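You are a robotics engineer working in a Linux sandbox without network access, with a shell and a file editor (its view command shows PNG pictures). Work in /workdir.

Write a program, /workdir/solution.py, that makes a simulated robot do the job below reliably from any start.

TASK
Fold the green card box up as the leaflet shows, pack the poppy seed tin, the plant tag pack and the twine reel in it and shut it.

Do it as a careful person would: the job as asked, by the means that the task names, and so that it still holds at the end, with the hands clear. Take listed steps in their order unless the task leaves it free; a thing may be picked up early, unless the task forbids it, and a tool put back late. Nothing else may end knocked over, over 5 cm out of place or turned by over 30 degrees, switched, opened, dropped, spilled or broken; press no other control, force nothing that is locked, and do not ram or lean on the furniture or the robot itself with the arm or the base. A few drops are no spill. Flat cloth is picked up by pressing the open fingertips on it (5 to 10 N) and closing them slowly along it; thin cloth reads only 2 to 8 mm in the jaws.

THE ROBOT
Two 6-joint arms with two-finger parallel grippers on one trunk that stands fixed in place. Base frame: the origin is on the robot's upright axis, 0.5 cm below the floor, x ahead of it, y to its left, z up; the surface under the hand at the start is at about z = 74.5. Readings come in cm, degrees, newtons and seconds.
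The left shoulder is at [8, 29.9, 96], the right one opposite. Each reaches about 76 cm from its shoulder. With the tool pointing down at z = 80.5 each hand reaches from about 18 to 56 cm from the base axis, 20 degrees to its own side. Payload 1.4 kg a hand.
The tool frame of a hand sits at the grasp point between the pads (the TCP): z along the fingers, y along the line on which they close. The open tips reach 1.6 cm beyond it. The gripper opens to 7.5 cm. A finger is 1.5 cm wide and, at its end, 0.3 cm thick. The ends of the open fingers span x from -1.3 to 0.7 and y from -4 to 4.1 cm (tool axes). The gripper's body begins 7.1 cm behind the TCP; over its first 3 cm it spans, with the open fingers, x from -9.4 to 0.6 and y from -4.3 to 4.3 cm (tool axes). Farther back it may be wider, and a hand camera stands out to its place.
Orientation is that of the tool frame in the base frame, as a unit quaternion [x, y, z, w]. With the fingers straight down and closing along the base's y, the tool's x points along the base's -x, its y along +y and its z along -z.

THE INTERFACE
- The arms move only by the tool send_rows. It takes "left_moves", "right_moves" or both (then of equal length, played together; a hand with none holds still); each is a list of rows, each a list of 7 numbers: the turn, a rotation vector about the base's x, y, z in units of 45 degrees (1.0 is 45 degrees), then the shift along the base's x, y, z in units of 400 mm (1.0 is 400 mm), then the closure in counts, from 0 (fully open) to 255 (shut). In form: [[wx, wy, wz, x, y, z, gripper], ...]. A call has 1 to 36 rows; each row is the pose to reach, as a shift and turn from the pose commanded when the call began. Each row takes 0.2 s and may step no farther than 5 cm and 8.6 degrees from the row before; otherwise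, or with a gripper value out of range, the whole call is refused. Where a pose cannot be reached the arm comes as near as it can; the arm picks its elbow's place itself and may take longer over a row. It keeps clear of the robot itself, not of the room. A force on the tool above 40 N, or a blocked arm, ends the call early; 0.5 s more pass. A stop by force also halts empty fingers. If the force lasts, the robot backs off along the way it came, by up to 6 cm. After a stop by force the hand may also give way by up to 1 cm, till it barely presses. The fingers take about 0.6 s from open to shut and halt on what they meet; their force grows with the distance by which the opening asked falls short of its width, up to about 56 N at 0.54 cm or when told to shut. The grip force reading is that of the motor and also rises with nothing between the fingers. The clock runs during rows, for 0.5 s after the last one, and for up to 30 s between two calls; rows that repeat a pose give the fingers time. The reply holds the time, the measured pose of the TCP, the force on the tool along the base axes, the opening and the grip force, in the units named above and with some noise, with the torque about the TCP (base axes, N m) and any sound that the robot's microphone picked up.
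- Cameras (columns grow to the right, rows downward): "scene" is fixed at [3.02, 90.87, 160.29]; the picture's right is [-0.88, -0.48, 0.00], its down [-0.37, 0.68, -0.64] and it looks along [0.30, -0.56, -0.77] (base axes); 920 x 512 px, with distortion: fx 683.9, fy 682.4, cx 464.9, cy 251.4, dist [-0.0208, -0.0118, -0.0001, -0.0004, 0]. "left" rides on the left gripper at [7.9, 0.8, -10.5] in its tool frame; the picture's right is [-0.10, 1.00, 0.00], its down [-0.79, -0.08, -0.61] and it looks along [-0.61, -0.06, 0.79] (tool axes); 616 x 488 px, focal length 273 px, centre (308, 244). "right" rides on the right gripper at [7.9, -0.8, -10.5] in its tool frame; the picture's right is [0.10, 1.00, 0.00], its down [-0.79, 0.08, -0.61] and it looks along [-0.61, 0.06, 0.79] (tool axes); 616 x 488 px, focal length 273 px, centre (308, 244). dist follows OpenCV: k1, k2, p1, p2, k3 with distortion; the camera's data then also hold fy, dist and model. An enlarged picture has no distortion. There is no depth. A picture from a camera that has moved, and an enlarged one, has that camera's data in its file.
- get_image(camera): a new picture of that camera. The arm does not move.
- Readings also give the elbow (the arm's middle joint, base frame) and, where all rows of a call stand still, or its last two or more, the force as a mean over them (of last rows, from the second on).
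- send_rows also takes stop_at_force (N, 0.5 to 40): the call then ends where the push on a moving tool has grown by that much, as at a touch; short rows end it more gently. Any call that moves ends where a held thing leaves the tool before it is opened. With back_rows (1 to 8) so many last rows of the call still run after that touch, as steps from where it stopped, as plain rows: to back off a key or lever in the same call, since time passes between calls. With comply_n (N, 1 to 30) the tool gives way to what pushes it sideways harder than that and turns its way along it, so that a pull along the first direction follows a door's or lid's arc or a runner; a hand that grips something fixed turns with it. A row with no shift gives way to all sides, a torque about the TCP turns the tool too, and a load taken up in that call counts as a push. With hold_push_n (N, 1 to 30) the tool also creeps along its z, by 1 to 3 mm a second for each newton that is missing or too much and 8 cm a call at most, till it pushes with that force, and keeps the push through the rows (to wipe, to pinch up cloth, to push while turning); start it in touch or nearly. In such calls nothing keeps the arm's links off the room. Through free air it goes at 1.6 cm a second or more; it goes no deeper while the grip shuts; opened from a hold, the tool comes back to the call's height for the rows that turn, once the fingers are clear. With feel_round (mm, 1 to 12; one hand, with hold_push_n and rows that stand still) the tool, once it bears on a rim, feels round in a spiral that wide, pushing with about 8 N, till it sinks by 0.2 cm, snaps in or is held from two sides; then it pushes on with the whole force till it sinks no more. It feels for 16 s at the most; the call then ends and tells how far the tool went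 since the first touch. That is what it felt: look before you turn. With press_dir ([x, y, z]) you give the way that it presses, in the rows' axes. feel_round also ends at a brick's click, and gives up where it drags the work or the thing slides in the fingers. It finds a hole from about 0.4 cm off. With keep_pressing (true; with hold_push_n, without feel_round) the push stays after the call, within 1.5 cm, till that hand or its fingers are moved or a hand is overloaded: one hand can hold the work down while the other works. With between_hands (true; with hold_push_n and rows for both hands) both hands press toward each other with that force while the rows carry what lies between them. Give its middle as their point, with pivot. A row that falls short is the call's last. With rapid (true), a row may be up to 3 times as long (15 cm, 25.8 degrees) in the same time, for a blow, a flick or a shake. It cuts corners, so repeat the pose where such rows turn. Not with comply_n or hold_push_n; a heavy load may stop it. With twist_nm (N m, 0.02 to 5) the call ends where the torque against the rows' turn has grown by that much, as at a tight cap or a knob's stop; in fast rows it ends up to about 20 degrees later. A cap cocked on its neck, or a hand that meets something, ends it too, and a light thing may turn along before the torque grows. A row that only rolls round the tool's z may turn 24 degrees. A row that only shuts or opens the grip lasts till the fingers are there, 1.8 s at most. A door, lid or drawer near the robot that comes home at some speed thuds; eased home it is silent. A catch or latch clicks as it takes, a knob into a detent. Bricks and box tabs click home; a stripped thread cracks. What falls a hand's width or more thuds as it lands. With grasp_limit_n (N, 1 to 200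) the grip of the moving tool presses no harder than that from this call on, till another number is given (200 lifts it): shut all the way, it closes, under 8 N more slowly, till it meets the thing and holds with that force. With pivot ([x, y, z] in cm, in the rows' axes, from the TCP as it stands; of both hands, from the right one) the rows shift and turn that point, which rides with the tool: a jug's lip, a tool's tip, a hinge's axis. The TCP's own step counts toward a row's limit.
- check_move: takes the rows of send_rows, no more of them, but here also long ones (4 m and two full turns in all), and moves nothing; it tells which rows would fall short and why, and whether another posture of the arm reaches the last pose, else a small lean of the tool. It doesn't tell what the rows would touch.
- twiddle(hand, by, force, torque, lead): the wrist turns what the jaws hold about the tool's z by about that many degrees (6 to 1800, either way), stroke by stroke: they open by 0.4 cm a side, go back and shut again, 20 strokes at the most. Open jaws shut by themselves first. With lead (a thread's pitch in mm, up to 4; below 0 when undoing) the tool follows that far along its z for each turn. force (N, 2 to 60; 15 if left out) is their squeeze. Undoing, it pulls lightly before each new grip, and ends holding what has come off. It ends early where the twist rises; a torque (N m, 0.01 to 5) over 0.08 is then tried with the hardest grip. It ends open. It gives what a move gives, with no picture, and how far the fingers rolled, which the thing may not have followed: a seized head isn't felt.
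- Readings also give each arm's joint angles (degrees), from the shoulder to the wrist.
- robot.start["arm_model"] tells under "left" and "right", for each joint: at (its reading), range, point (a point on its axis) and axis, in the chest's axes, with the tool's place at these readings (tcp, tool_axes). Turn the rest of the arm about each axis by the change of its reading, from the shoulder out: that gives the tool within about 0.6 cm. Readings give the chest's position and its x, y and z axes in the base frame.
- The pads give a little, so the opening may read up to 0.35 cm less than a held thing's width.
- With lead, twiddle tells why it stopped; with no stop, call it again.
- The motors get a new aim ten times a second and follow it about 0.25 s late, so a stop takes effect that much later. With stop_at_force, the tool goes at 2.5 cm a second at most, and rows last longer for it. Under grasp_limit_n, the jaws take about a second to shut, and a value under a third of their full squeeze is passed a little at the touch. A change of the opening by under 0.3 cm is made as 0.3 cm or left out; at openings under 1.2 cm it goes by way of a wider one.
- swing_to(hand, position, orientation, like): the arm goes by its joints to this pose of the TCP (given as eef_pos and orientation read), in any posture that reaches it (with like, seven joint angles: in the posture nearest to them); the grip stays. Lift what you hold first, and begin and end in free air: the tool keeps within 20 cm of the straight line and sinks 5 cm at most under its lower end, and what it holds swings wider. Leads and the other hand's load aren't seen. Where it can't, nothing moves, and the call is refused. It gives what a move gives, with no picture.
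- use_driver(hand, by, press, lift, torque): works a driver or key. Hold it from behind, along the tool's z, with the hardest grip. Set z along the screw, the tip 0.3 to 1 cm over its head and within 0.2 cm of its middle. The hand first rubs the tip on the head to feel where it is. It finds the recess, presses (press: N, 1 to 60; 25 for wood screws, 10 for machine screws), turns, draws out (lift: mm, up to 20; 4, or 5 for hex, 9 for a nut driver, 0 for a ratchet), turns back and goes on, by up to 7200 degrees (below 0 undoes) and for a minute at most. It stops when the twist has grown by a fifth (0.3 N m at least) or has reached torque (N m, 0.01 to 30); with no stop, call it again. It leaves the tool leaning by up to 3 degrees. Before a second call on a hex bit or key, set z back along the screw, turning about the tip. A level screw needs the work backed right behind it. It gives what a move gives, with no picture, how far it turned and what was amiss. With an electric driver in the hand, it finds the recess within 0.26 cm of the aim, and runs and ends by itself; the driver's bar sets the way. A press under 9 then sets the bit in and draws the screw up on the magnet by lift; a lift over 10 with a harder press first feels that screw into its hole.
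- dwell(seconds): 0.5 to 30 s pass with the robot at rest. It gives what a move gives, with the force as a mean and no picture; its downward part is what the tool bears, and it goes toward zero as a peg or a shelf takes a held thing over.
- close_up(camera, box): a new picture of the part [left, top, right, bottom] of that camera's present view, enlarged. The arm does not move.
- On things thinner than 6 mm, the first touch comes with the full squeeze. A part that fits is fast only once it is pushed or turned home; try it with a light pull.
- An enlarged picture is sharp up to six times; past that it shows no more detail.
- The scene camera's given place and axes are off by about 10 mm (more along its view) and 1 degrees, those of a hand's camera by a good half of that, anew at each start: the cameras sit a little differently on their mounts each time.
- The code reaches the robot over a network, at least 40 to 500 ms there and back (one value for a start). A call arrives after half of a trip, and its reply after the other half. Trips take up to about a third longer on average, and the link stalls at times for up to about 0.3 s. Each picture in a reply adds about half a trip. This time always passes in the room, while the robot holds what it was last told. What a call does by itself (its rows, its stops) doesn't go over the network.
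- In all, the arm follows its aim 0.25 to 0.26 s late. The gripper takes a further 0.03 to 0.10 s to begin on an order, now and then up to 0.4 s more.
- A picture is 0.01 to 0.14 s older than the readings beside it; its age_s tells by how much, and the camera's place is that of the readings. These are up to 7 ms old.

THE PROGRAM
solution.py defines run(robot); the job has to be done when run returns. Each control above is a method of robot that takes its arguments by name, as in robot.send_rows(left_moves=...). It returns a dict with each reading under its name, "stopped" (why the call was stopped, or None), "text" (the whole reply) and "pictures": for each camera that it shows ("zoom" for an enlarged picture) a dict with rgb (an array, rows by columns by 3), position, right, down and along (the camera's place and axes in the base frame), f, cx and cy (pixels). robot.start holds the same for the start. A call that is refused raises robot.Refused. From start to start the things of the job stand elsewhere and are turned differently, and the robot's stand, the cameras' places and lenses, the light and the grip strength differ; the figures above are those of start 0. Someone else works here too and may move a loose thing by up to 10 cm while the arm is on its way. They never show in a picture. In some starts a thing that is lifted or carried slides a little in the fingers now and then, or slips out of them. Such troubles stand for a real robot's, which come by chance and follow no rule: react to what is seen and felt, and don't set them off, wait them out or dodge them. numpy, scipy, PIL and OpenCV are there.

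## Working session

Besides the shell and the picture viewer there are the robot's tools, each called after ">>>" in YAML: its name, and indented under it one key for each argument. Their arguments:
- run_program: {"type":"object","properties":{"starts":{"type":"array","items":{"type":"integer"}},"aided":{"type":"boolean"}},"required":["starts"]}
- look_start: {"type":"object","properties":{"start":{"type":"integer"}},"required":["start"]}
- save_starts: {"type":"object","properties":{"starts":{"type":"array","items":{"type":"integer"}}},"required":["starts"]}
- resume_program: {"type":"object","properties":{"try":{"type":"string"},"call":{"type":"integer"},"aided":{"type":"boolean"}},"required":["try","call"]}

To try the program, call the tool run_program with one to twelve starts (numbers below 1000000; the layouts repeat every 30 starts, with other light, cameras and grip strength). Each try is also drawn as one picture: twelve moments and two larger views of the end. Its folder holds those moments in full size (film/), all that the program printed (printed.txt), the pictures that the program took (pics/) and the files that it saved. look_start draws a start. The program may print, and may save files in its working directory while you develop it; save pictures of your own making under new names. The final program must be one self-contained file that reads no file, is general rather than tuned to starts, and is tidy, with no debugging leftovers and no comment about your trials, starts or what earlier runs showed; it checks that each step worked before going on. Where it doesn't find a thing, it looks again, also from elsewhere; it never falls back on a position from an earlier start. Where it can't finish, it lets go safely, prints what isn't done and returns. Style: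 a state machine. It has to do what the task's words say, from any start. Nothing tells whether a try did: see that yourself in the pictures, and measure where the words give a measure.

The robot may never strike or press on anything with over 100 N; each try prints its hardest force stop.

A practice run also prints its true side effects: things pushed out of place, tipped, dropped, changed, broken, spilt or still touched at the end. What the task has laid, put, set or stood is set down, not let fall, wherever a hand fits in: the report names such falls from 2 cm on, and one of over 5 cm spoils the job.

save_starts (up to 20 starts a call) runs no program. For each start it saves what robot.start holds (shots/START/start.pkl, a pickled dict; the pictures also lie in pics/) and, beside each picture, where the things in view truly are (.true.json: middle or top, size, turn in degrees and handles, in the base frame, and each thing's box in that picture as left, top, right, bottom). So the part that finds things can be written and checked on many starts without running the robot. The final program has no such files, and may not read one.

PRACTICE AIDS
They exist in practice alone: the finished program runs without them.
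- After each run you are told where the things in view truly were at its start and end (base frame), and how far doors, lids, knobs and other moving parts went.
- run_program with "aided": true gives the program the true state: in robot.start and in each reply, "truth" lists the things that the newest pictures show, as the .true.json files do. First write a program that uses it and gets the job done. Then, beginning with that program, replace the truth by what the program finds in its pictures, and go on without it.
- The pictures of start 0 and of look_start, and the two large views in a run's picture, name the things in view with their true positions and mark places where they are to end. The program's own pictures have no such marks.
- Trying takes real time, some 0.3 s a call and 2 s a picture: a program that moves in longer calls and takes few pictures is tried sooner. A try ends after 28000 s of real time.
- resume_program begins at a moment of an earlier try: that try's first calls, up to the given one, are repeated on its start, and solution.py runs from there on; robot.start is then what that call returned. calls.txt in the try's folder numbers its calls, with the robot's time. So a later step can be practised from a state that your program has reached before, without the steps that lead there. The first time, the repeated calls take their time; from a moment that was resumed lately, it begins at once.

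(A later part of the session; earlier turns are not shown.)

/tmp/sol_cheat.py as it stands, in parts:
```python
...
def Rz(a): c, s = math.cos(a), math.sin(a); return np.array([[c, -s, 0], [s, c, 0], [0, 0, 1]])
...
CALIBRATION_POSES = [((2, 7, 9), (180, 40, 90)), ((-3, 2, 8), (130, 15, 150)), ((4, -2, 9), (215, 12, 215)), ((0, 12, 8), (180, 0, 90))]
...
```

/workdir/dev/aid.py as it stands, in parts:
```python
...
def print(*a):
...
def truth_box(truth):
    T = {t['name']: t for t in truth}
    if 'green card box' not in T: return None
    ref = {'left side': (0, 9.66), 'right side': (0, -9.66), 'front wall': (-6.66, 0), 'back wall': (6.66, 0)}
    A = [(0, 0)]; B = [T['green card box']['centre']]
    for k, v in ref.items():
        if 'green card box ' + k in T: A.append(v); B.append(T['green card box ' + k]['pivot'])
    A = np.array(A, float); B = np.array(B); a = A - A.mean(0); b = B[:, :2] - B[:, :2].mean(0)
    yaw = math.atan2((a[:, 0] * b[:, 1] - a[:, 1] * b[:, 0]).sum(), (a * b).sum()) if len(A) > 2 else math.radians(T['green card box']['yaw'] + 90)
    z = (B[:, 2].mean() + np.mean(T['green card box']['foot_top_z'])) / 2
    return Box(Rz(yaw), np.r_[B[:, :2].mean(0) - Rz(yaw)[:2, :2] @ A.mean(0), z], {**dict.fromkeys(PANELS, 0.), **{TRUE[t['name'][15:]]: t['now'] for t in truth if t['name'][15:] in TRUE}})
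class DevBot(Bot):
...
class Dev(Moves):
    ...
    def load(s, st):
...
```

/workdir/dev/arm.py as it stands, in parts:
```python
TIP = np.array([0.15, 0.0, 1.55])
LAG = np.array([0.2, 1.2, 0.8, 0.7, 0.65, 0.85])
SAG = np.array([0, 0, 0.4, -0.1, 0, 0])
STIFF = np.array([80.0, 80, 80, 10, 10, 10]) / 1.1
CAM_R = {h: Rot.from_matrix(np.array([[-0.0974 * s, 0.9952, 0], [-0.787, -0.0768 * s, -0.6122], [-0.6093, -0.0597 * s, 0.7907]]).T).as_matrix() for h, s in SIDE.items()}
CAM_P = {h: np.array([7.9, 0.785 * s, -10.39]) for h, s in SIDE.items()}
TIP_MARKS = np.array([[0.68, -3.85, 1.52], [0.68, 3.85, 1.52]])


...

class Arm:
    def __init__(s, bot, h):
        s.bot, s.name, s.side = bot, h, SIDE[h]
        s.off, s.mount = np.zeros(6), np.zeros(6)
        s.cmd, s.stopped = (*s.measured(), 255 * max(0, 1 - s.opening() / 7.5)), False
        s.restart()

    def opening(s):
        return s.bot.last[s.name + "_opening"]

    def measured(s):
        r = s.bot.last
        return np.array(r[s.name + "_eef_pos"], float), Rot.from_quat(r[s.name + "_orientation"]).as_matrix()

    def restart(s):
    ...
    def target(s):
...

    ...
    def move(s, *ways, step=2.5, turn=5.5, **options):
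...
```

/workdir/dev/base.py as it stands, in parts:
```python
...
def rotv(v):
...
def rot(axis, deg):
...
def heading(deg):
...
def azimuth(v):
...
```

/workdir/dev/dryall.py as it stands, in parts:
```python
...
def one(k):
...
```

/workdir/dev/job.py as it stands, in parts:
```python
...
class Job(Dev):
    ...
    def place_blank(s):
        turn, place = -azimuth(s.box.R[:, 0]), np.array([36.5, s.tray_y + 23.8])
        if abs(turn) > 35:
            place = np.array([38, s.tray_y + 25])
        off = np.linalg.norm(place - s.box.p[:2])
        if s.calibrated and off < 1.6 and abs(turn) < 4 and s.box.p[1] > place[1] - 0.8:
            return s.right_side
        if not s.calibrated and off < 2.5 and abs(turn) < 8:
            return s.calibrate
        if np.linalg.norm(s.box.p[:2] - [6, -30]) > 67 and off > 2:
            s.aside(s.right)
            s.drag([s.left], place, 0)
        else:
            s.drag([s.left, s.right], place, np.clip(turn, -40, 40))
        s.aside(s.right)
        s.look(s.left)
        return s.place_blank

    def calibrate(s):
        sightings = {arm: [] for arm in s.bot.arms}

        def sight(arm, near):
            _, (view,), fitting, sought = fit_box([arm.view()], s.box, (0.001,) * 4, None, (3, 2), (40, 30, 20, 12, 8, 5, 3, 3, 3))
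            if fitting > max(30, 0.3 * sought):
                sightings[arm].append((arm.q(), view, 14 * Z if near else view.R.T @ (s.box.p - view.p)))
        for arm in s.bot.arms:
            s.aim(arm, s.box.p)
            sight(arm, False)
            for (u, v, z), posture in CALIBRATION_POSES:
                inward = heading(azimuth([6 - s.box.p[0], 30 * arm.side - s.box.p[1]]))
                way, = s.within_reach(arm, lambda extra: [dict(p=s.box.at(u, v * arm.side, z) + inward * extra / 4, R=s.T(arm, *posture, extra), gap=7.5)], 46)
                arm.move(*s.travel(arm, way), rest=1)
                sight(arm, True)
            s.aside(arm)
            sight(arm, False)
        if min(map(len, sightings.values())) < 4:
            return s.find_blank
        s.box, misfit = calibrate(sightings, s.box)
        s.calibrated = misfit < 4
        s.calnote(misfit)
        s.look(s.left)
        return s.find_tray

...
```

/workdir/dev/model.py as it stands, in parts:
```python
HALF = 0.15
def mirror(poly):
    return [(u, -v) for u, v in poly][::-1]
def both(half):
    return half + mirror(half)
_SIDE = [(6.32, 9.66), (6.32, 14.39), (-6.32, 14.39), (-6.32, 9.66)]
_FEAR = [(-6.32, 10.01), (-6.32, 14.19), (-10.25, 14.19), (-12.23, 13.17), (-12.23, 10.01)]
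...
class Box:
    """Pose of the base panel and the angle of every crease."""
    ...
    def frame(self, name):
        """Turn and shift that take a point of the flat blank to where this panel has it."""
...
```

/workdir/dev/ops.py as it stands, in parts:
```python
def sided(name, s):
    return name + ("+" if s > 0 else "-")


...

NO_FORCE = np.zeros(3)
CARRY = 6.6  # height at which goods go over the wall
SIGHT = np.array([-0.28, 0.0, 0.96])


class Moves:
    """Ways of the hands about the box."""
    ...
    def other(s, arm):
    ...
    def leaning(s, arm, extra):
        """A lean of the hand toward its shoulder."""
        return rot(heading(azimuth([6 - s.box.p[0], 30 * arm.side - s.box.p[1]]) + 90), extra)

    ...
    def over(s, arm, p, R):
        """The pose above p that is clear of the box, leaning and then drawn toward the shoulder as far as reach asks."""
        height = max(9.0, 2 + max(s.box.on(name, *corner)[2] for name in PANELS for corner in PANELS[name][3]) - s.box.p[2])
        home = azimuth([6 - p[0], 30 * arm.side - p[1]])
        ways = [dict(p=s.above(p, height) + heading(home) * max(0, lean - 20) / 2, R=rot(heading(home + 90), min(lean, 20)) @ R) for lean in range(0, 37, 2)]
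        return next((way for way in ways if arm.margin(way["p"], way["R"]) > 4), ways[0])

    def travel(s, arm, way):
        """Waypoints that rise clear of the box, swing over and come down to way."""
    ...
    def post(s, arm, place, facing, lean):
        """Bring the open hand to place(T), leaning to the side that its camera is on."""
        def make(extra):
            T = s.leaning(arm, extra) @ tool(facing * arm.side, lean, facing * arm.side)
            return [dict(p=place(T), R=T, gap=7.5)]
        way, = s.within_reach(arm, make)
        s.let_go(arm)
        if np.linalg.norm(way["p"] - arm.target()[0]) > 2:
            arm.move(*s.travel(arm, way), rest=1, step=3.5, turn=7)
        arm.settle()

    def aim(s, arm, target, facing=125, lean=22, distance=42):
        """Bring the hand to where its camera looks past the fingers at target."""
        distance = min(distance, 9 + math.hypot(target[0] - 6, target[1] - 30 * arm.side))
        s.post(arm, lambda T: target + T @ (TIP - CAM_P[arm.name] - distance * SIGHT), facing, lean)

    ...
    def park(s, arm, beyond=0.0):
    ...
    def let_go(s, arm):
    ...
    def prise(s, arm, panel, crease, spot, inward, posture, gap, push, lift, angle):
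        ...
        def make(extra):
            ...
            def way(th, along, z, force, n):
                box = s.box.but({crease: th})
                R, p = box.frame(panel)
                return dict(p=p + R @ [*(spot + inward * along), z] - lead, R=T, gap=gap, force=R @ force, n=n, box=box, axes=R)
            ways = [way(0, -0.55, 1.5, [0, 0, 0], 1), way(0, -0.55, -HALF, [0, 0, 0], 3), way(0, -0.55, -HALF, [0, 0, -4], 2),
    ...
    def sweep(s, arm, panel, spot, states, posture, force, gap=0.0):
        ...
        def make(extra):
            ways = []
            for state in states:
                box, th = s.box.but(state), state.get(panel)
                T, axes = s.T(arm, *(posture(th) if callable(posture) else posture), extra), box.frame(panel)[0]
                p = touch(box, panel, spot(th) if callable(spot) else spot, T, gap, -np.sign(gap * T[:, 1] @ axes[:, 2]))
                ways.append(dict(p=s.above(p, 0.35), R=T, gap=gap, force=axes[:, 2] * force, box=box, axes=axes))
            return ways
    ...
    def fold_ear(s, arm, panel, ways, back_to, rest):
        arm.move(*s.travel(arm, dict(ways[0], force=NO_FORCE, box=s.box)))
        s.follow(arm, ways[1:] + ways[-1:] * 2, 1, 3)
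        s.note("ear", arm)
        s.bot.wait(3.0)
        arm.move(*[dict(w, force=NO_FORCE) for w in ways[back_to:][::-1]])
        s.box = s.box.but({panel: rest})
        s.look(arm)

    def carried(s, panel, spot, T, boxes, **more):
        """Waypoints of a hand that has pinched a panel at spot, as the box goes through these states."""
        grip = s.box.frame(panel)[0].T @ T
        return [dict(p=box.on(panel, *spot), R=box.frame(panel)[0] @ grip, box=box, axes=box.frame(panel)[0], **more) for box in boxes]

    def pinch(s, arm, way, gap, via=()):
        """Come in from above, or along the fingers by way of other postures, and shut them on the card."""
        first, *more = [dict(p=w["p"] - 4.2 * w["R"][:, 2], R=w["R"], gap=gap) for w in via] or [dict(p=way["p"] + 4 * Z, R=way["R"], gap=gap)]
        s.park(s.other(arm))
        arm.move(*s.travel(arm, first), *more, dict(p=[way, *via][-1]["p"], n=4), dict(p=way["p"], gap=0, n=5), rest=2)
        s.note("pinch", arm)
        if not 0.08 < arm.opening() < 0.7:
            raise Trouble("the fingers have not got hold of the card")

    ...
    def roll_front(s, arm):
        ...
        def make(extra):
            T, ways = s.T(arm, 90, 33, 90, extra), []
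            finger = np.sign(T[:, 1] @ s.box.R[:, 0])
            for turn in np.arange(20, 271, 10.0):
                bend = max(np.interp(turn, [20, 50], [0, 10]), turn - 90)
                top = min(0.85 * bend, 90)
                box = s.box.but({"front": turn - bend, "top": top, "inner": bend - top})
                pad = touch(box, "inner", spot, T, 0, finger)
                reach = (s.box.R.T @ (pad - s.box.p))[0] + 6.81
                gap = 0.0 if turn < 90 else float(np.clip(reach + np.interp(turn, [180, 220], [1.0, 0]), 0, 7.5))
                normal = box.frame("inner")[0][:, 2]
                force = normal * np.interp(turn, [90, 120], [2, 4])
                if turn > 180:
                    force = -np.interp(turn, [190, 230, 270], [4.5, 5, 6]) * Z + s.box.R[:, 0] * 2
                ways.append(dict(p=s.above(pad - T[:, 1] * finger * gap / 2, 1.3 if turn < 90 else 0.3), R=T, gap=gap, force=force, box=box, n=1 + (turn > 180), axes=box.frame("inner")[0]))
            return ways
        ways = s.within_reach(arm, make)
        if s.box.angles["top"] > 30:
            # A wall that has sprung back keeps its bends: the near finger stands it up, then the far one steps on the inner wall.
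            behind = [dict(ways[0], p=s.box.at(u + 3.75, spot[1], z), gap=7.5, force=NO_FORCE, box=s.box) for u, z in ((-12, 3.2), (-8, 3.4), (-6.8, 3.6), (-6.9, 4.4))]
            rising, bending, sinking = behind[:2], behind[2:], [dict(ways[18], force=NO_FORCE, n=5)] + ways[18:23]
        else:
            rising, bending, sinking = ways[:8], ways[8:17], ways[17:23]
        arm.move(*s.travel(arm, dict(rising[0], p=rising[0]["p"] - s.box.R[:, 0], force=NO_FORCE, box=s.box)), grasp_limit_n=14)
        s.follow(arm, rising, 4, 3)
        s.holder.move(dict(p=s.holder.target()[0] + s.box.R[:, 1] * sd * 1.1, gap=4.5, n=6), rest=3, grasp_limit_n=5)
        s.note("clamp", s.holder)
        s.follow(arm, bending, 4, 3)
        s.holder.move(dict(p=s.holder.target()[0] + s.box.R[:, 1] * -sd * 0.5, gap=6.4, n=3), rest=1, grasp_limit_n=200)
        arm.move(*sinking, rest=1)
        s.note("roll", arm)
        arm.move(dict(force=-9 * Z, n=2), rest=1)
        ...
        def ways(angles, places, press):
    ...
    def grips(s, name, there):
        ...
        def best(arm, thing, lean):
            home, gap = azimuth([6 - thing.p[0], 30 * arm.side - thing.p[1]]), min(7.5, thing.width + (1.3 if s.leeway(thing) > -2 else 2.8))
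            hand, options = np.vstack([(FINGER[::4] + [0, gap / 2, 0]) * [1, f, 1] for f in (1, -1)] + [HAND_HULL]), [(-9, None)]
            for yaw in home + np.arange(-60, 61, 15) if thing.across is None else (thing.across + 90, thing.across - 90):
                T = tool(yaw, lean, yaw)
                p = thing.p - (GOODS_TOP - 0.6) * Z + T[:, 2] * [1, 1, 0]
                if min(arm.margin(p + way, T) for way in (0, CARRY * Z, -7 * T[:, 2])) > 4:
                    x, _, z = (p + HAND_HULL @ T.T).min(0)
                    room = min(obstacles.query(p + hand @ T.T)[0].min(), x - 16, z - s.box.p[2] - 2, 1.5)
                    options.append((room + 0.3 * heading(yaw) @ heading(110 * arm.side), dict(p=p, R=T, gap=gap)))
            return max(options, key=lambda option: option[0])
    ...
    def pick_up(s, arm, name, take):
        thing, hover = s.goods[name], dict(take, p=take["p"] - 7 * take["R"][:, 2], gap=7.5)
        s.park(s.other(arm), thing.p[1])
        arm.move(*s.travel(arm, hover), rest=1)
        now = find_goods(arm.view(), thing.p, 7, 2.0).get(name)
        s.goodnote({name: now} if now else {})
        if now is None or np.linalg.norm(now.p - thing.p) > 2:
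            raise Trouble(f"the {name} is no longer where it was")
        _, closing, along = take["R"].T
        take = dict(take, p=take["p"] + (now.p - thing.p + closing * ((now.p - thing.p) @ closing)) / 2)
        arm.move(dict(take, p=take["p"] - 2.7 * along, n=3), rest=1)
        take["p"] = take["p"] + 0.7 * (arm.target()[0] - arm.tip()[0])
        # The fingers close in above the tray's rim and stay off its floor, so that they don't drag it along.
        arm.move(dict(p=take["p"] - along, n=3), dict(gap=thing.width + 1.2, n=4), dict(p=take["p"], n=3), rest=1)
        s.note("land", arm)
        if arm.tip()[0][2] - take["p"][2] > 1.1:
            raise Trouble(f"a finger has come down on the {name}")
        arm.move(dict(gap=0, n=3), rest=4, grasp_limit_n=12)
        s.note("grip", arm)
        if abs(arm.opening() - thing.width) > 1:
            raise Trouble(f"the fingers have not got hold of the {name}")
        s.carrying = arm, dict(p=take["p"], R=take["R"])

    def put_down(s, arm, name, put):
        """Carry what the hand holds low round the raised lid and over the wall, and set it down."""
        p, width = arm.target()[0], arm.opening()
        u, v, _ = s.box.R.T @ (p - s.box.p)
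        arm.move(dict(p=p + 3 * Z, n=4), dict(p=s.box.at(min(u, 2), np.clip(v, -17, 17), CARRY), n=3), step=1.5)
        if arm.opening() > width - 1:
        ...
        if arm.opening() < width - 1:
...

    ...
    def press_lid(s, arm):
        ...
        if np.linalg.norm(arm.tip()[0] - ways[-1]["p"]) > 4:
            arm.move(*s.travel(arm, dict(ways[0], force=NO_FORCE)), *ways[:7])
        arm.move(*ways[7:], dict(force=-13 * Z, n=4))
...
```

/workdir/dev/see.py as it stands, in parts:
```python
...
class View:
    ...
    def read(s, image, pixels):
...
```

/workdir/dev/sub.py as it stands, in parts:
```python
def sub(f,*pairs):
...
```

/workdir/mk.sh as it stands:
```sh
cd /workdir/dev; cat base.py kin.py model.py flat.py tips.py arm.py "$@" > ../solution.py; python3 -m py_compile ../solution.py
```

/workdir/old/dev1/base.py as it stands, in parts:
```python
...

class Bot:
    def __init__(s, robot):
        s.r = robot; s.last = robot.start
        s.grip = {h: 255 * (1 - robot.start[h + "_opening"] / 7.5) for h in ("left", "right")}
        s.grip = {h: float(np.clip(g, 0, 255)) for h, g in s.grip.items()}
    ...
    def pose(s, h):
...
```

```bash
cd /workdir; f(){ sed -n "/^== $2 /,\$p" runs/096_start$1/notes.txt | head -$3 | sed -E 's/  +/ /g; s/\[ /[/g' | cut -c1-150; }; f 30 'right_side 1' 8; f 30 'pack_reel 1' 16; python3 mv.py 096_start30 | grep -E "reel|tray"; python3 tr.py 096_start30 r 322 335 1;  python3 tr.py 096_start39 r 310 325 1; f 33 'front_wall 1' 18
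```

```text
== right_side 1 81 t 92.5
91 bite r [-1.5 -11.6 0.8] e [-0. 0.5 0.5] F [-4 -16 2] g 4.09 box (37.2, 19.3, -1.0, 0)
103 prise r [-1.5 -11.2 2.5] e [-0. -0. -0.8] F [0 -14 0] g 4.12 side- 20 box (37.1, 19.3, -1.0, 0)
109 LOOK 4 0.81 [36.5 19.6] 0 err [-0.1 -0. ] -0.2 side- 5/6
117 bite r [-1.4 -11.7 0.9] e [0.1 0.5 0.5] F [-2 -14 3] g 4.09 side- 6
125 prise r [-1.5 -11. 2.8] e [0. 0.1 -0.4] F [-2 -14 2] g 4.09 side- 32
131 LOOK 5 0.81 [36.5 19.8] 0 err [-0.1 0.1] -0.1 side- 12/14
TEXT 135 ['stopped in row 6 (right hand): the force on the tool passed its limit at 40 N (the readings are from after the stop)']
== pack_reel 1 702 t 951.9
707 GOODS [0. 3.] reel [7.4 -19.5] e[0.2 0.2] pack [-2.2 -2.5] e[-0. -0.3]
GRIP left 10 1.8 yaw 107 1.7 yaw 149 [2.7 -4.3 0.6]
712 GOODS [0. 1.4] reel [7.4 -20.3] e[0.2 -0.6]
716 land l [7.5 -19.9 0.9] e [0.2 0.1 0.4] F [-6 6 1] g 5.25 back 33
718 grip l [7.9 -20.4 0.9] e [0.6 -0.4 0.4] F [-1 1 2] g 0.0
FAIL pack_reel 718 Trouble('the fingers have not got hold of the twine reel')
== recover 2 718 t 976.5
735 LOOK 29 0.76 [35. 15.] -1 err [-0.1 -0.1] -0.4 
== pack_reel 2 735 t 995.5
740 GOODS [0. 2.9] reel [0.1 -18. ] e[0.2 0.3] pack [-2.1 -1.7] e[0. 0.4]
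GRIP left 0 1.8 yaw 116 1.5 yaw 149 [2.6 -4.2 0.6]
745 GOODS [0. 1.2] reel [0. -18.6] e[0.1 -0.3]
749 land l [-0.1 -18.4 0.8] e [0. -0. 0.3] F [-1 1 2] g 5.31
751 grip l [-0.2 -18.4 0.8] e [-0. -0.1 0.3] F [1 1 3] g 4.12
757 put l [2.7 -4.3 0.8] e [0.1 0.2 0.5] F [0 2 5] g 4.12
646 -> 648 pack_tin goods tray [33.9 -5.9 75. ] [34.4 -5.9 75. ] -83.0
681 -> 683 pack_tags twine reel [42.2 -5.  75.9] [42.7 -4.9 75.9] -83.0
681 -> 683 pack_tags goods tray [34.4 -5.9 75. ] [34.8 -5.8 75. ] -83.0
712 -> 714 pack_reel twine reel [42.7 -4.9 75.9] [34.8 -3.5 75.9] -83.0
716 -> 718 pack_reel twine reel [34.8 -3.5 75.9] [35.3 -3.6 75.9] -83.0
716 -> 718 pack_reel goods tray [34.8 -5.8 75. ] [35.6 -5.9 75. ] -83.0
749 -> 751 pack_reel goods tray [35.6 -5.9 75. ] [35.9 -5.7 75. ] -83.0
751 -> 753 pack_reel twine reel [35.3 -3.6 75.9] [35.2 -2.5 81.3] -83.0
753 -> 755 pack_reel twine reel [35.2 -2.5 81.3] [38.2 10.6 78.6] -50.0
755 -> 757 pack_reel twine reel [38.2 10.6 78.6] [38.5 10.4 76.1] -50.0
757 -> 759 pack_reel poppy seed tin [37.7 18.9 75.8] [37.9 18.6 75.8] 4.0
757 -> 759 pack_reel twine reel [38.5 10.4 76.1] [38.5 10.2 75.8] -51.0
774 -> 776 shut_lid twine reel [38.5 10.2 75.8] [41.3 11.2 75.8] -49.0
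836 -> 838 tuck_flap twine reel [41.3 11.2 75.8] [41.8 11.1 75.8] -49.0
322 [ -3.9 -22.9  18.3] e [0.1 0.1 0.3] F [2 2 0] g 7.49 dq [ 0.2 -0.4 -0.1 -0.1  0.4 -0.2] 
324 [-10.8  -9.8   0.9] e [-0.1 -0.  -0. ] F [ 0 -1  0] g 3.0 dq [ 0.1  0.5 -0.9  1.2  0.2  0.4] 
326 [-10.3  -7.5   1.1] e [ 0.2 -0.1 -0.3] F [ 4  4 -1] g 3.04 dq [-0.3  0.7 -0.4 -0.2 -0.2 -0.9] 
328 [-8.8 -6.   1.8] e [-0.  -0.3 -0.4] F [ 4  2 -2] g 3.04 dq [-0.3  0.7 -0.5  0.7 -0.2 -0.9] 
330 [-7.9 -4.8  2.3] e [-0.8 -0.4 -0.5] F [-4 -5 -1] g 3.04 dq [-0.   0.2  0.4  1.1 -1.2  0.1] 
332 [-3.8 -3.2  3.7] e [1.8 0.7 1.1] F [-6 -5  1] g 3.0 dq [-0.6 -0.9 -0.1 -3.   1.1 -0. ] 
334 [-4.9 -4.2  2.8] e [-0.1 -0.3  0.1] F [-5 -5  0] g 3.0 dq [-0.1 -0.4  0.4  0.5  0.2 -0.3] 
310 [ -3.9 -23.1  18.4] e [ 0.1 -0.   0.4] F [3 2 0] g 7.5 dq [-0.  -0.3 -0.6  0.6  0.1 -0.4] 
312 [ -3.9 -23.   18.4] e [ 0.2 -0.   0.4] F [4 2 1] g 7.5 dq [-0.  -0.3 -0.6  0.5  0.1 -0.5] 
314 [-11.1  -9.8   1.1] e [-0.2 -0.1  0.1] F [0 0 1] g 3.0 dq [ 0.1  0.2 -0.7  1.5  0.1  0.4] 
316 [-10.5  -7.4   1.2] e [ 0.1 -0.2 -0.2] F [ 5  1 -2] g 3.0 dq [-0.2  0.6 -0.4  0.3 -0.1 -0.8] 
318 [-9.  -6.   1.8] e [-0.2 -0.5 -0.4] F [ 3  2 -3] g 3.0 dq [-0.3  0.5 -0.2  1.  -0.  -0.7] 
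320 [-8.  -4.9  2. ] e [-0.9 -0.6 -0.7] F [-3 -3 -2] g 3.03 dq [-0.1  0.3  0.7  1.1 -1.   0.5] 
322 [-3.6 -2.9  3.6] e [2.1 0.9 1. ] F [-3 -3  0] g 3.0 dq [-0.5 -0.6 -0.6 -3.2  1.1  0.2] 
324 [-5.1 -3.8  2.8] e [-0.1 -0.   0.2] F [-3 -3  1] g 3.0 dq [ 0.1 -0.2 -0.3  0.7  0.  -0.4] 
== front_wall 1 394 t 478.8
406 clamp l [4.2 7.2 0.4] e [-0.3 0. -0.4] F [2 5 24] g 4.9 front 76 top 7 fear+ 89 inner 6 side+ 92 fear- 84 back 0 bear+ 5 side- 69 box (44.7, 12.9,
TEXT 416 ['stopped in row 13 (right hand): left']
418 roll r [-5.2 -5.1 2.6] e [0.2 0.2 0.6] F [-4 -1 8] g 2.69 front 90 top 99 fear+ 90 inner 43 side+ 91 fear- 90 bear+ 0 side- 90
420 low r [-5.5 -5.7 1. ] e [0. -0.4 -1. ] F [0 1 7] g 2.69 top 98 inner 57
422 squeeze r [-6.4 -5.5 0.9] e [-0.1 -0.2 0.3] F [1 -1 12] g 0.86 top 73 inner 107 side+ 90
426 stroke r [-6.5 -5.9 0.5] e [-0.2 -0.6 0.2] F [0 -3 26] g 0.86 top 75 inner 106
434 stroke r [-6.5 -5.8 0.5] e [-0.2 -0.5 0.2] F [-3 -3 24] g 0.9 top 80 inner 100 box (44.7, 12.8, -1.0, 0)
448 press r [-3.7 -2.9 3. ] e [-0. -0. -0.2] F [1 2 14] g 0.0 top 82 inner 97 box (44.7, 12.8, -2.0, 0)
450 press r [-3.9 -3.1 2.6] e [-0.2 -0.2 -0.6] F [4 -2 21] g 0.0 front 89 top 90 inner 90
452 press r [-4.2 -3.5 1.8] e [-0.5 -0.7 -1.4] F [8 2 26] g 0.0 top 94 inner 85
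467 LOOK 17 0.76 [44.4 13.1] -1 err [0.1 0.1] -0.1 front 80/89 top 101/95 inner 60/84
== front_wall 2 467 t 560.6
473 press r [-3.8 -2.6 2.8] e [-0.1 0.3 -0.4] F [2 3 12] g 0.0 top 95 inner 84
475 press r [-4.1 -3. 2.3] e [-0.4 -0.1 -0.9] F [3 1 20] g 0.0
477 press r [-4.3 -3.2 1.7] e [-0.6 -0.3 -1.5] F [4 2 26] g 0.0 box (44.7, 12.7, -2.0, 0)
490 LOOK 18 0.84 [44.4 13.1] -1 err [0.1 0.1] -0.2 front 90/89 top 56/95 inner 112/84
== front_wall 3 490 t 589.7
```

```bash
cd /workdir; cat dev/kin.py dev/goods.py; python3 -m pyflakes --version; python3 -m pycodestyle --version; python3 - <<'E'
import pickle,glob,numpy as np
for f in sorted(glob.glob('shots/*/start.pkl'))[:30:10]:
    s=pickle.load(open(f,'rb')); print(f,s['chest position'],s['chest axes'],[j['range'] for j in s['arm_model']['left']['joints']] if 'joints' in s['arm_model']['left'] else s['arm_model']['left'].keys())
E
```

```text
SIDE = {"left": 1.0, "right": -1.0}
LOW = np.array([-148.0, -88, 2, -88, 2, -118])
HIGH = np.array([173.0, 118, 175, 88, 178, 118])
FORE = math.hypot(24.5, 6.0)
FORE_ANG = math.atan2(6.0, 24.5)
def Rx(a): c, s = math.cos(a), math.sin(a); return np.array([[1, 0, 0], [0, c, -s], [0, s, c]])
def Ry(a): c, s = math.cos(a), math.sin(a); return np.array([[c, 0, s], [0, 1, 0], [-s, 0, c]])
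def Rz(a): c, s = math.cos(a), math.sin(a); return np.array([[c, -s, 0], [s, c, 0], [0, 0, 1]])
def joints_of(r, h):
    return np.delete(np.array(r[h + "_joint angles"], float), 2)
def fk(h, q, full=False):
    s = SIDE[h]; a = np.radians(np.asarray(q) - [0, 0, 90, 0, 90, 0])
    R = Rz(-s * a[0]); p0 = np.array([6.0, 30 * s, 96]); p1 = p0 + R @ [2.0, 0, 0]
    ay = R[:, 1]
    R = R @ Ry(a[1]); p2 = p1 + R @ [0, 0, 26.4]
    R = R @ Ry(a[2]); p3 = p2 + R @ [24.5, 0, 6]
    R = R @ Ry(a[3]); p4 = p3 + R @ [7.4, 0, 0]
    a5 = s * R[:, 2]
    R = R @ Rz(s * a[4]) @ Rx(-s * a[5])
    p = p4 + R @ [16.63, 0, -4.4]
    T = R @ Ry(math.pi / 2)
    if full:
        return p, T, np.array([p0, p1, p2, p3, p4, p4]), np.array([-s * Z, ay, ay, ay, a5, -s * R[:, 0]])
    return p, T
def ik(h, p, T):
    """Joint angles for a tool pose and the least margin (degrees) to a joint's limit."""
    s = SIDE[h]
    w = p - 16.63 * T[:, 2] - 4.4 * T[:, 0] - [6.0, 30 * s, 96]
    yaw = math.atan2(w[1], w[0])
    R = Rz(-yaw) @ T @ Ry(-math.pi / 2)
    pitch = math.atan2(-R[2, 0], R[0, 0])
    if pitch < -math.pi / 2: pitch += 2 * math.pi
    side = math.asin(max(-1, min(1, R[1, 0])))
    M = Rz(-side) @ Ry(-pitch) @ R
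    roll = math.atan2(M[2, 1], M[1, 1])
    r = math.hypot(w[0], w[1]) - 2 - 7.4 * math.cos(pitch); z = w[2] + 7.4 * math.sin(pitch)
    d = math.hypot(r, z)
    c = (d * d - 26.4 ** 2 - FORE ** 2) / (2 * 26.4 * FORE)
    if abs(c) >= 1: return None, -abs(d - 26.4 - FORE) * 3 - 10
    bend = math.acos(c)
    q2 = math.atan2(r, z) - math.atan2(FORE * math.sin(bend), 26.4 + FORE * c)
    q3 = bend - math.pi / 2 + FORE_ANG
    q = np.degrees([-s * yaw, q2, q3, pitch - q2 - q3, s * side, -s * roll]) + [0, 0, 90, 0, 90, 0]
    return q, min(np.min(q - LOW), np.min(HIGH - q), 0.3 * (math.degrees(bend) - 8))
# ---------------------------------------------------------------- seeing the goods

TIN, PACK, REEL = "poppy seed tin", "plant tag pack", "twine reel"
GOODS_TOP = 2.05  # above the middle of the card that lies on the table
Thing = collections.namedtuple("Thing", "p width across")  # across: the heading of the pack's width; None for a round thing


def sample(image, x, y):
    return cv2.remap(image, x.astype("f4"), y.astype("f4"), cv2.INTER_LINEAR)


def red_discs(top):
    """Middle and radius of the round red patches in a top view, which has a pixel to the millimetre."""
    red, green, blue = cv2.split(top)
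    depth = ndimage.distance_transform_edt(ndimage.binary_fill_holes(red - green - np.abs(green - blue) > 0.15 * (red + green + 40)))
    labels, count = ndimage.label(depth > 1.5)
    patches = [np.argwhere(labels == k) for k in range(1, count + 1)]
    discs = [(patch[depth[tuple(patch.T)].argmax()], len(patch)) for patch in patches]
    return [(at[::-1], depth[tuple(at)]) for at, area in discs if area < 5.5 * (depth[tuple(at)] - 1) ** 2]


def tin_round(top, dot):
    """The tin's lid round the poppy printed on it: how well it shows, its middle and its radius."""
    radius, side = (a.reshape(-1, 1) for a in np.meshgrid(np.arange(20, 28.5, 0.7), np.radians(np.arange(0, 360, 6))))
    middle, ring = complex(*dot) + 0.42 * radius * np.exp(1j * side), np.exp(2j * np.pi * np.arange(60) / 60)

    def shade(places):
        return sample(np.log(top[..., 1] + 20), places.real, places.imag)
    rim = np.minimum(np.abs(shade(middle + (radius + 1) * ring) - shade(middle + (radius - 1) * ring)) / 0.15, 1).mean(1)
    lettering = np.minimum(shade(middle + radius * (0.3 * np.exp(1j * side) + 0.2 * ring)).std(1) / 0.15, 1)
    best = np.argmax(rim + 0.4 * lettering)
    return min(rim[best], 2 * lettering[best]), np.r_[middle[best].real, middle[best].imag], radius[best, 0]


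def pack_outline(top):
    """The yellowish, lettered rectangle of the pack's size: how well it shows, its middle and the heading of its width."""
    shade = np.log(cv2.resize(top, None, fx=0.5, fy=0.5, interpolation=cv2.INTER_AREA) + 20)
    size, best = shade.shape[1::-1], (0, None, None)
    for turn in range(0, 180, 5):
        turning = cv2.getRotationMatrix2D((size[0] / 2, size[1] / 2), turn, 1)
        turned, sides = cv2.warpAffine(shade, turning, size, borderValue=(3, 3, 3)), []
        slopes = [np.square(np.gradient(turned, axis=axis)).max(2) for axis in (0, 1)]
        for axis, length, half, slack in ((1, (1, 30), 8, [0.2, 0, 0, 0, 0.2]), (0, (13, 1), 19, [0.2, 0.1, 0, 0, 0, 0.1, 0.2])):
            edge = cv2.blur(np.maximum(slopes[axis] - 6 * slopes[1 - axis], 0) / (slopes[axis] + 0.05 ** 2), length)
            edge = ndimage.grey_dilation(edge, structure=-np.expand_dims(slack, 1 - axis))
            sides += [np.roll(edge, half, axis), np.roll(edge, -half, axis)]
        red, green, blue = cv2.split(turned)
        warm = cv2.blur(((red > 4.3) & (red - green > -0.1) & (red - green < 0.5)).astype("f4"), (15, 34))
        yellow = cv2.blur(green - blue, (17, 37)) - cv2.blur(green - blue, (29, 49))
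        lettering = cv2.blur(sum(slopes) / (sum(slopes) + 0.04 ** 2), (8, 26))
        score = (np.min(sides, 0) + np.mean(sides, 0) + lettering + np.clip(5 * yellow, -1, 0.7)) * warm ** 2
        _, most, _, place = cv2.minMaxLoc(score)
        if most > best[0]:
            best = most, cv2.invertAffineTransform(turning) @ [*place, 1] * 2 + 0.5, turn
    return best


def find_goods(view, middle, half=26, least=2.3):
    """The goods that a view shows within half a side of middle, which is on the level of their tops."""
    corner, steps = middle - [half, half, 0], np.arange(0, 2 * half, 0.1)
    top = view.read(view.rgb.astype("f4"), view.pixels(corner + np.stack(np.meshgrid(steps, steps, 0), -1)[:, :, 0]))
    discs, goods = red_discs(top), {}

    def place(pixel):
        return corner + [*pixel / 10, 0]
    for at, radius in discs:
        if 15 < radius < 29:
            goods[REEL] = Thing(place(at), max(radius / 5, 4.1), None)
    lids = [tin_round(top, at) for at, radius in discs if 3.2 < radius < 9]
    score, at, radius = max(lids, key=lambda lid: lid[0], default=(0, 0, 0))
    SCORES[:] = [score]
    if score > 0.5:
        goods[TIN] = Thing(place(at), radius / 5, None)
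    score, at, turn = pack_outline(top)
    SCORES.append(score)
    if score > least:
        goods[PACK] = Thing(place(at), 3.5, turn)
    return goods
SCORES = []


def footprint(thing):
    """Points all over a thing's top."""
    grid = np.mgrid[-4:4.1:0.25, -4:4.1:0.25, 0:1].reshape(3, -1).T
    out = np.linalg.norm(grid, axis=1) if thing.across is None else np.abs(grid[:, 0])
    return thing.p + grid[out <= thing.width / 2 + 0.1] @ rot(Z, thing.across or 0).T


shots/0/start.pkl [0.01, -0.01, 96.0] [[1.0, 0.0003, 0.0], [-0.0003, 1.0, 0.0], [0.0, 0.0, 1.0]] dict_keys(['at', 'range', 'point', 'axis', 'slides', 'tcp', 'tool_axes'])
shots/18/start.pkl [-0.0, 0.0, 96.0] [[1.0, 0.0, 0.0], [0.0, 1.0, 0.0], [0.0, 0.0, 1.0]] dict_keys(['at', 'range', 'point', 'axis', 'slides', 'tcp', 'tool_axes'])
shots/27/start.pkl [0.01, 0.0, 96.0] [[1.0, -0.0002, 0.0], [0.0002, 1.0, 0.0], [0.0, 0.0, 1.0]] dict_keys(['at', 'range', 'point', 'axis', 'slides', 'tcp', 'tool_axes'])
python3.13: No module named pyflakes
python3.13: No module named pycodestyle
```

```bash
cd /workdir; cat > dev/kin.py <<'E'
# ---------------------------------------------------------------- the arms' geometry

SIDE = {"left": 1.0, "right": -1.0}
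LOW = np.array([-148.0, -88, 2, -88, 2, -118])
HIGH = np.array([173.0, 118, 175, 88, 178, 118])
COLLAR, UPPER_ARM, WRIST = 2.0, 26.4, 7.4
FOREARM, HAND = np.array([24.5, 0, 6.0]), np.array([16.63, 0, -4.4])
STRAIGHT = np.array([0, 0, 90, 0, 90, 0])
FLANGE = rot(Y, 90)


def shoulder(hand):
    return np.array([6.0, 30 * SIDE[hand], 96])


def joints_of(reading, hand):
    return np.delete(np.array(reading[hand + "_joint angles"], float), 2)


def fk(hand, q, full=False):
    """The tool's place and axes at these joint angles; if full, also a point and the axis of every joint."""
    side, a, root = SIDE[hand], q - STRAIGHT, shoulder(hand)
    R = rot(Z, -side * a[0])
    points, across = [root, root + R[:, 0] * COLLAR], R[:, 1]
    for angle, link in zip(a[1:4], (UPPER_ARM * Z, FOREARM, WRIST * X)):
        R = R @ rot(Y, angle)
        points.append(points[-1] + R @ link)
    upright = side * R[:, 2]
    R = R @ rot(Z, side * a[4]) @ rot(X, -side * a[5])
    pose = points[-1] + R @ HAND, R @ FLANGE
    if full:
        return (*pose, np.array(points + points[-1:]), np.array([-side * Z, across, across, across, upright, -side * R[:, 0]]))
    return pose


def ik(hand, p, T):
    """Joint angles for a tool pose (None beyond reach) and the least margin to a joint's limit, in degrees."""
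    side, forearm = SIDE[hand], np.linalg.norm(FOREARM)
    wrist = p - T @ FLANGE.T @ HAND - shoulder(hand)
    R = rot(Z, -azimuth(wrist)) @ T @ FLANGE.T
    pitch = (math.atan2(-R[2, 0], R[0, 0]) + math.pi / 2) % (2 * math.pi) - math.pi / 2
    swivel, roll = math.asin(np.clip(R[1, 0], -1, 1)), math.atan2(-R[1, 2], R[1, 1])
    out, up = math.hypot(*wrist[:2]) - COLLAR - WRIST * math.cos(pitch), wrist[2] + WRIST * math.sin(pitch)
    cosine = (out ** 2 + up ** 2 - UPPER_ARM ** 2 - forearm ** 2) / (2 * UPPER_ARM * forearm)
    if abs(cosine) >= 1:
        return None, -10 - 3 * abs(math.hypot(out, up) - UPPER_ARM - forearm)
    bend = math.acos(cosine)
    lift = math.atan2(out, up) - math.atan2(forearm * math.sin(bend), UPPER_ARM + forearm * cosine)
    elbow = bend - math.atan2(FOREARM[0], FOREARM[2])
    q = np.r_[-side * azimuth(wrist), np.degrees([lift, elbow, pitch - lift - elbow, side * swivel, -side * roll])] + STRAIGHT
    return q, min(np.min(q - LOW), np.min(HIGH - q), 0.3 * (math.degrees(bend) - 8))


def homeward(hand, p):
    """The heading from p to the hand's shoulder."""
    return azimuth(shoulder(hand) - p)

E
python3 - <<'E'
import numpy as np,time
A={};B={}
for d,f in((A,'old/dev5/kin.py'),(B,'dev/kin.py')): exec(open('dev/base.py').read(),d); exec(open(f).read(),d)
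rng=np.random.default_rng(0); w=0
for i in range(3000):
    h=['left','right'][i%2]; q=rng.uniform(A['LOW'],A['HIGH'])
    a,b=A['fk'](h,q,True),B['fk'](h,q,True); w=max(w,*[np.abs(x-y).max() for x,y in zip(a,b)])
    p=a[0]+rng.normal(size=3)*3; a,b=A['ik'](h,p,a[1]),B['ik'](h,p,a[1]); w=max(w,abs(a[1]-b[1]),0 if a[0] is None else np.abs(a[0]-b[0]).max())
print(w)
E
cat > /tmp/e.py <<'E'
from sub import *
sub('model','''HALF = 0.15
def mirror(poly):
    return [(u, -v) for u, v in poly][::-1]
def both(half):
    return half + mirror(half)
''','''# ---------------------------------------------------------------- the box
# Its frame: u from the front wall toward the lid, v to the left, z up. "+" marks a left panel and "-" a right one.

HALF = 0.15  # half the card's thickness


def mirror(poly):
    return [(u, -v) for u, v in poly][::-1]


def both(half):
    return half + mirror(half)


''')
t=open('model.py').read().replace('_SIDE','SIDE_WALL').replace('_FEAR','FRONT_EAR').replace('_BEAR','BACK_EAR').replace('_WING','WING'); open('model.py','w').write(t)
sub('arm','''TIP = np.array([0.15, 0.0, 1.55])
LAG = np.array([0.2, 1.2, 0.8, 0.7, 0.65, 0.85])
SAG = np.array([0, 0, 0.4, -0.1, 0, 0])
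STIFF = np.array([80.0, 80, 80, 10, 10, 10]) / 1.1
CAM_R = {h: Rot.from_matrix(np.array([[-0.0974 * s, 0.9952, 0], [-0.787, -0.0768 * s, -0.6122], [-0.6093, -0.0597 * s, 0.7907]]).T).as_matrix() for h, s in SIDE.items()}
CAM_P = {h: np.array([7.9, 0.785 * s, -10.39]) for h, s in SIDE.items()}
TIP_MARKS = np.array([[0.68, -3.85, 1.52], [0.68, 3.85, 1.52]])
''','''# ---------------------------------------------------------------- driving the arms

TIP = np.array([0.15, 0.0, 1.55])  # between the fingers' ends, in the tool's frame; all ways are planned for this point
TIP_MARKS = np.array([[0.68, -3.85, 1.52], [0.68, 3.85, 1.52]])  # the corners of the open fingers that the camera sees
LAG = np.array([0.2, 1.2, 0.8, 0.7, 0.65, 0.85])  # degrees by which friction holds each joint back
SAG = np.array([0, 0, 0.4, -0.1, 0, 0])
STIFF = np.array([73.0, 73, 73, 9.1, 9.1, 9.1])  # N m per radian
CAM_R = {hand: Rot.from_matrix([[-0.0974 * side, 0.9952, 0], [-0.787, -0.0768 * side, -0.6122], [-0.6093, -0.0597 * side, 0.7907]]).as_matrix().T
         for hand, side in SIDE.items()}
CAM_P = {hand: np.array([7.9, 0.785 * side, -10.39]) for hand, side in SIDE.items()}
''','''class Arm:
    def __init__(s, bot, h):
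        s.bot, s.name, s.side = bot, h, SIDE[h]
        s.off, s.mount = np.zeros(6), np.zeros(6)
''','''class Arm:
    """One arm: where its fingertips truly are, and the commands that take them along a way with a given push."""

    def __init__(s, bot, name):
        s.bot, s.name, s.side = bot, name, SIDE[name]
        s.off, s.mount = np.zeros(6), np.zeros(6)  # errors of the joint readings and of the camera's mount
''','''class Bot:
''','''class Bot:
    """The link to the robot."""

''')
sub('ops','''def sided(name, s):
    return name + ("+" if s > 0 else "-")
''','''# ---------------------------------------------------------------- handling the box and the goods

NO_FORCE = np.zeros(3)
CARRY = 6.3  # height at which goods go over the wall
SIGHT = np.array([-0.28, 0.0, 0.96])  # a hand camera's free line of sight past the fingers


def sided(name, side):
    return name + ("+" if side > 0 else "-")
''','''NO_FORCE = np.zeros(3)
CARRY = 6.6  # height at which goods go over the wall
SIGHT = np.array([-0.28, 0.0, 0.96])


''','','azimuth([6 - s.box.p[0], 30 * arm.side - s.box.p[1]])','homeward(arm.name, s.box.p)','azimuth([6 - p[0], 30 * arm.side - p[1]])','homeward(arm.name, p)',
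'math.hypot(target[0] - 6, target[1] - 30 * arm.side)','math.hypot(*(target - shoulder(arm.name))[:2])','azimuth([6 - thing.p[0], 30 * arm.side - thing.p[1]])','homeward(arm.name, thing.p)',
'''        s.park(s.other(arm))
        arm.move(*s.travel(arm, first)''','''        s.let_go(arm)
        s.park(s.other(arm))
        arm.move(*s.travel(arm, first)''',
'''        s.park(s.other(arm), thing.p[1])''','''        s.park(s.other(arm), thing.p[1])''','''np.clip(v, -17, 17), CARRY)''','''np.clip(v, -17, 17), CARRY + 0.3)''',
'''n=n, box=box, axes=R)''','''n=n, axes=R)''','''force=axes[:, 2] * force, box=box, axes=axes''','''force=axes[:, 2] * force, axes=axes''',
'''dict(ways[0], force=NO_FORCE, box=s.box)''','''dict(ways[0], force=NO_FORCE)''','''@ grip, box=box, axes=box.frame(panel)[0], **more)''','''@ grip, box=box, **more)''',
'''force=force, box=box, n=1''','''force=force, n=1''','''gap=7.5, force=NO_FORCE, box=s.box)''','''gap=7.5, force=NO_FORCE)''','''force=NO_FORCE, box=s.box)), grasp''','''force=NO_FORCE)), grasp''')
sub('cal','''CALIBRATION_POSES''','''# ---------------------------------------------------------------- calibrating the arms on the flat blank

CALIBRATION_POSES''')
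sub('aid','Box(Rz(yaw), np.r_[B[:, :2].mean(0) - Rz(yaw)[:2','Box(rotv(Z * yaw), np.r_[B[:, :2].mean(0) - rotv(Z * yaw)[:2')
sub('job','heading(azimuth([6 - s.box.p[0], 30 * arm.side - s.box.p[1]]))','heading(homeward(arm.name, s.box.p))','np.linalg.norm(s.box.p[:2] - [6, -30])','math.hypot(*(s.box.p - shoulder("right"))[:2])')
E
cd dev; PYTHONPATH=. python3 /tmp/e.py; cd ..; cat dev/sub.py; grep -n "Rz(\|Ry(\|Rx(" dev/dry*.py dev/gt.py dev/vt.py dev/aid.py | cut -c1-120; grep -n "box" dev/dryall.py | cut -c1-220
```

```text
1.6484591469634324e-12
def sub(f,*pairs):
    f='/workdir/dev/%s.py'%f; t=open(f).read()
    for a,b in zip(pairs[::2],pairs[1::2]):
        assert a in t,(f,a)
        t=t.replace(a,b)
    open(f,'w').write(t)
def between(f,a,b,new):
    f='/workdir/dev/%s.py'%f; t=open(f).read(); i=t.index(a); j=t.index(b,i) if b else len(t)
    open(f,'w').write(t[:i]+new+t[j:])
10:    global DRY,fit_box,calibrate
11:    L=LAY[k]; RES.clear(); lastbox=[None]
12:    def boxcheck(box):
13:        if box is lastbox[0]: return
14:        lastbox[0]=box; C=np.vstack([CORN[n]@R.T+p for n in NAMES for R,p in [box.frame(n)]])-[0,0,ZT]
15:        put('box/leaf',leaf_dist(L,C).min()); put('box/tray',tray_dist(L,C).min())
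17:        if len(Q): put('box/leaf',-Q[:,1].max())
18:        put('edge',box.p[0]-L['box'][0]+20+3)
25:        put(h+'/ik',a.margin(p,T)); boxcheck(w.get('box',JOB[0].box))
28:    fit_box=lambda views,box,*a,**k:(box,views,np.array([99]),np.array([99])); calibrate=lambda s,box:(box,0); Dev.true_tray=lambda s:L['tray_y']
36:        if os.environ.get('GRIP'): print(k,s.bot.tag[5:],arm.name[0],lean,'%.1f %.0f %.1f %.0f'%(take[0],azimuth(take[1]['R'][:,0]),put_[0],azimuth(put_[1]['R'][:,0])),(put_[1]['p']-s.box.p)[:2].round(1),file=sys.stde
39:        JOB[0]=s; s.box=Box(rot(Z,L['head']),np.r_[L['box'],ZT+.15]); Dev.calnote=lambda s,m:0
44:    except Trouble as e: import traceback; err='%d FAIL %s %s %s %s'%(k,JOB[0].bot.tag,e,[f.name for f in traceback.extract_tb(e.__traceback__)][2:],JOB[0].box.p.round(1))
50:        v=sorted((o[1][tag][key],o[0]) for o in out if key in o[1].get(tag,{})); v=[x for x in v if x[0]<(.7 if 'box' in key else 1.5)]
```

```bash
cd /workdir; wc -l dev/*.py; cat dev/order.txt; cat mk.py
```

```text
   115 dev/aid.py
   191 dev/arm.py
    49 dev/base.py
    28 dev/cal.py
    23 dev/cal1.py
    35 dev/cal2.py
    17 dev/cal3.py
    15 dev/cal4.py
    37 dev/clear.py
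   109 dev/dry.py
    54 dev/dryall.py
    21 dev/e1.py
    44 dev/e2.py
    30 dev/fitcol.py
    22 dev/flapopt.py
    53 dev/flapsearch.py
    66 dev/flat.py
    88 dev/goods.py
    28 dev/gt.py
   252 dev/job.py
    57 dev/kin.py
    27 dev/layouts.py
    17 dev/lidclear.py
    89 dev/model.py
   616 dev/ops.py
    26 dev/opt.py
     3 dev/rect.py
   227 dev/see.py
     9 dev/sub.py
    13 dev/t1.py
    13 dev/tips.py
    16 dev/top.py
    46 dev/vt.py
    14 dev/why.py
    24 dev/x1.py
    27 dev/x2.py
  2501 total
base kin model see goods arm ops cal aid job
"""mk.py [until] [run step]: builds solution.py for practice"""
import os,sys,glob,pickle
until=sys.argv[1] if len(sys.argv)>1 else 'fin'; res=''
if len(sys.argv)>3:
    d=sorted(glob.glob('runs/'+sys.argv[2]+'*'))[0]; b=pickle.load(open(d+'/saves.pkl','rb'))[sys.argv[3]]; res=b.hex(); print('try',d.split('/')[-1],'call',pickle.loads(b)['n'])
src=''.join(open('dev/%s.py'%n).read()+'\n' for n in open('dev/order.txt').read().split())
open('solution.py','w').write(src+'\nUNTIL=%r\nRESUME=%r\nCHEAT=%r\n'%(until,res,bool(os.environ.get('CHEAT'))))
compile(src,'solution.py','exec')
```

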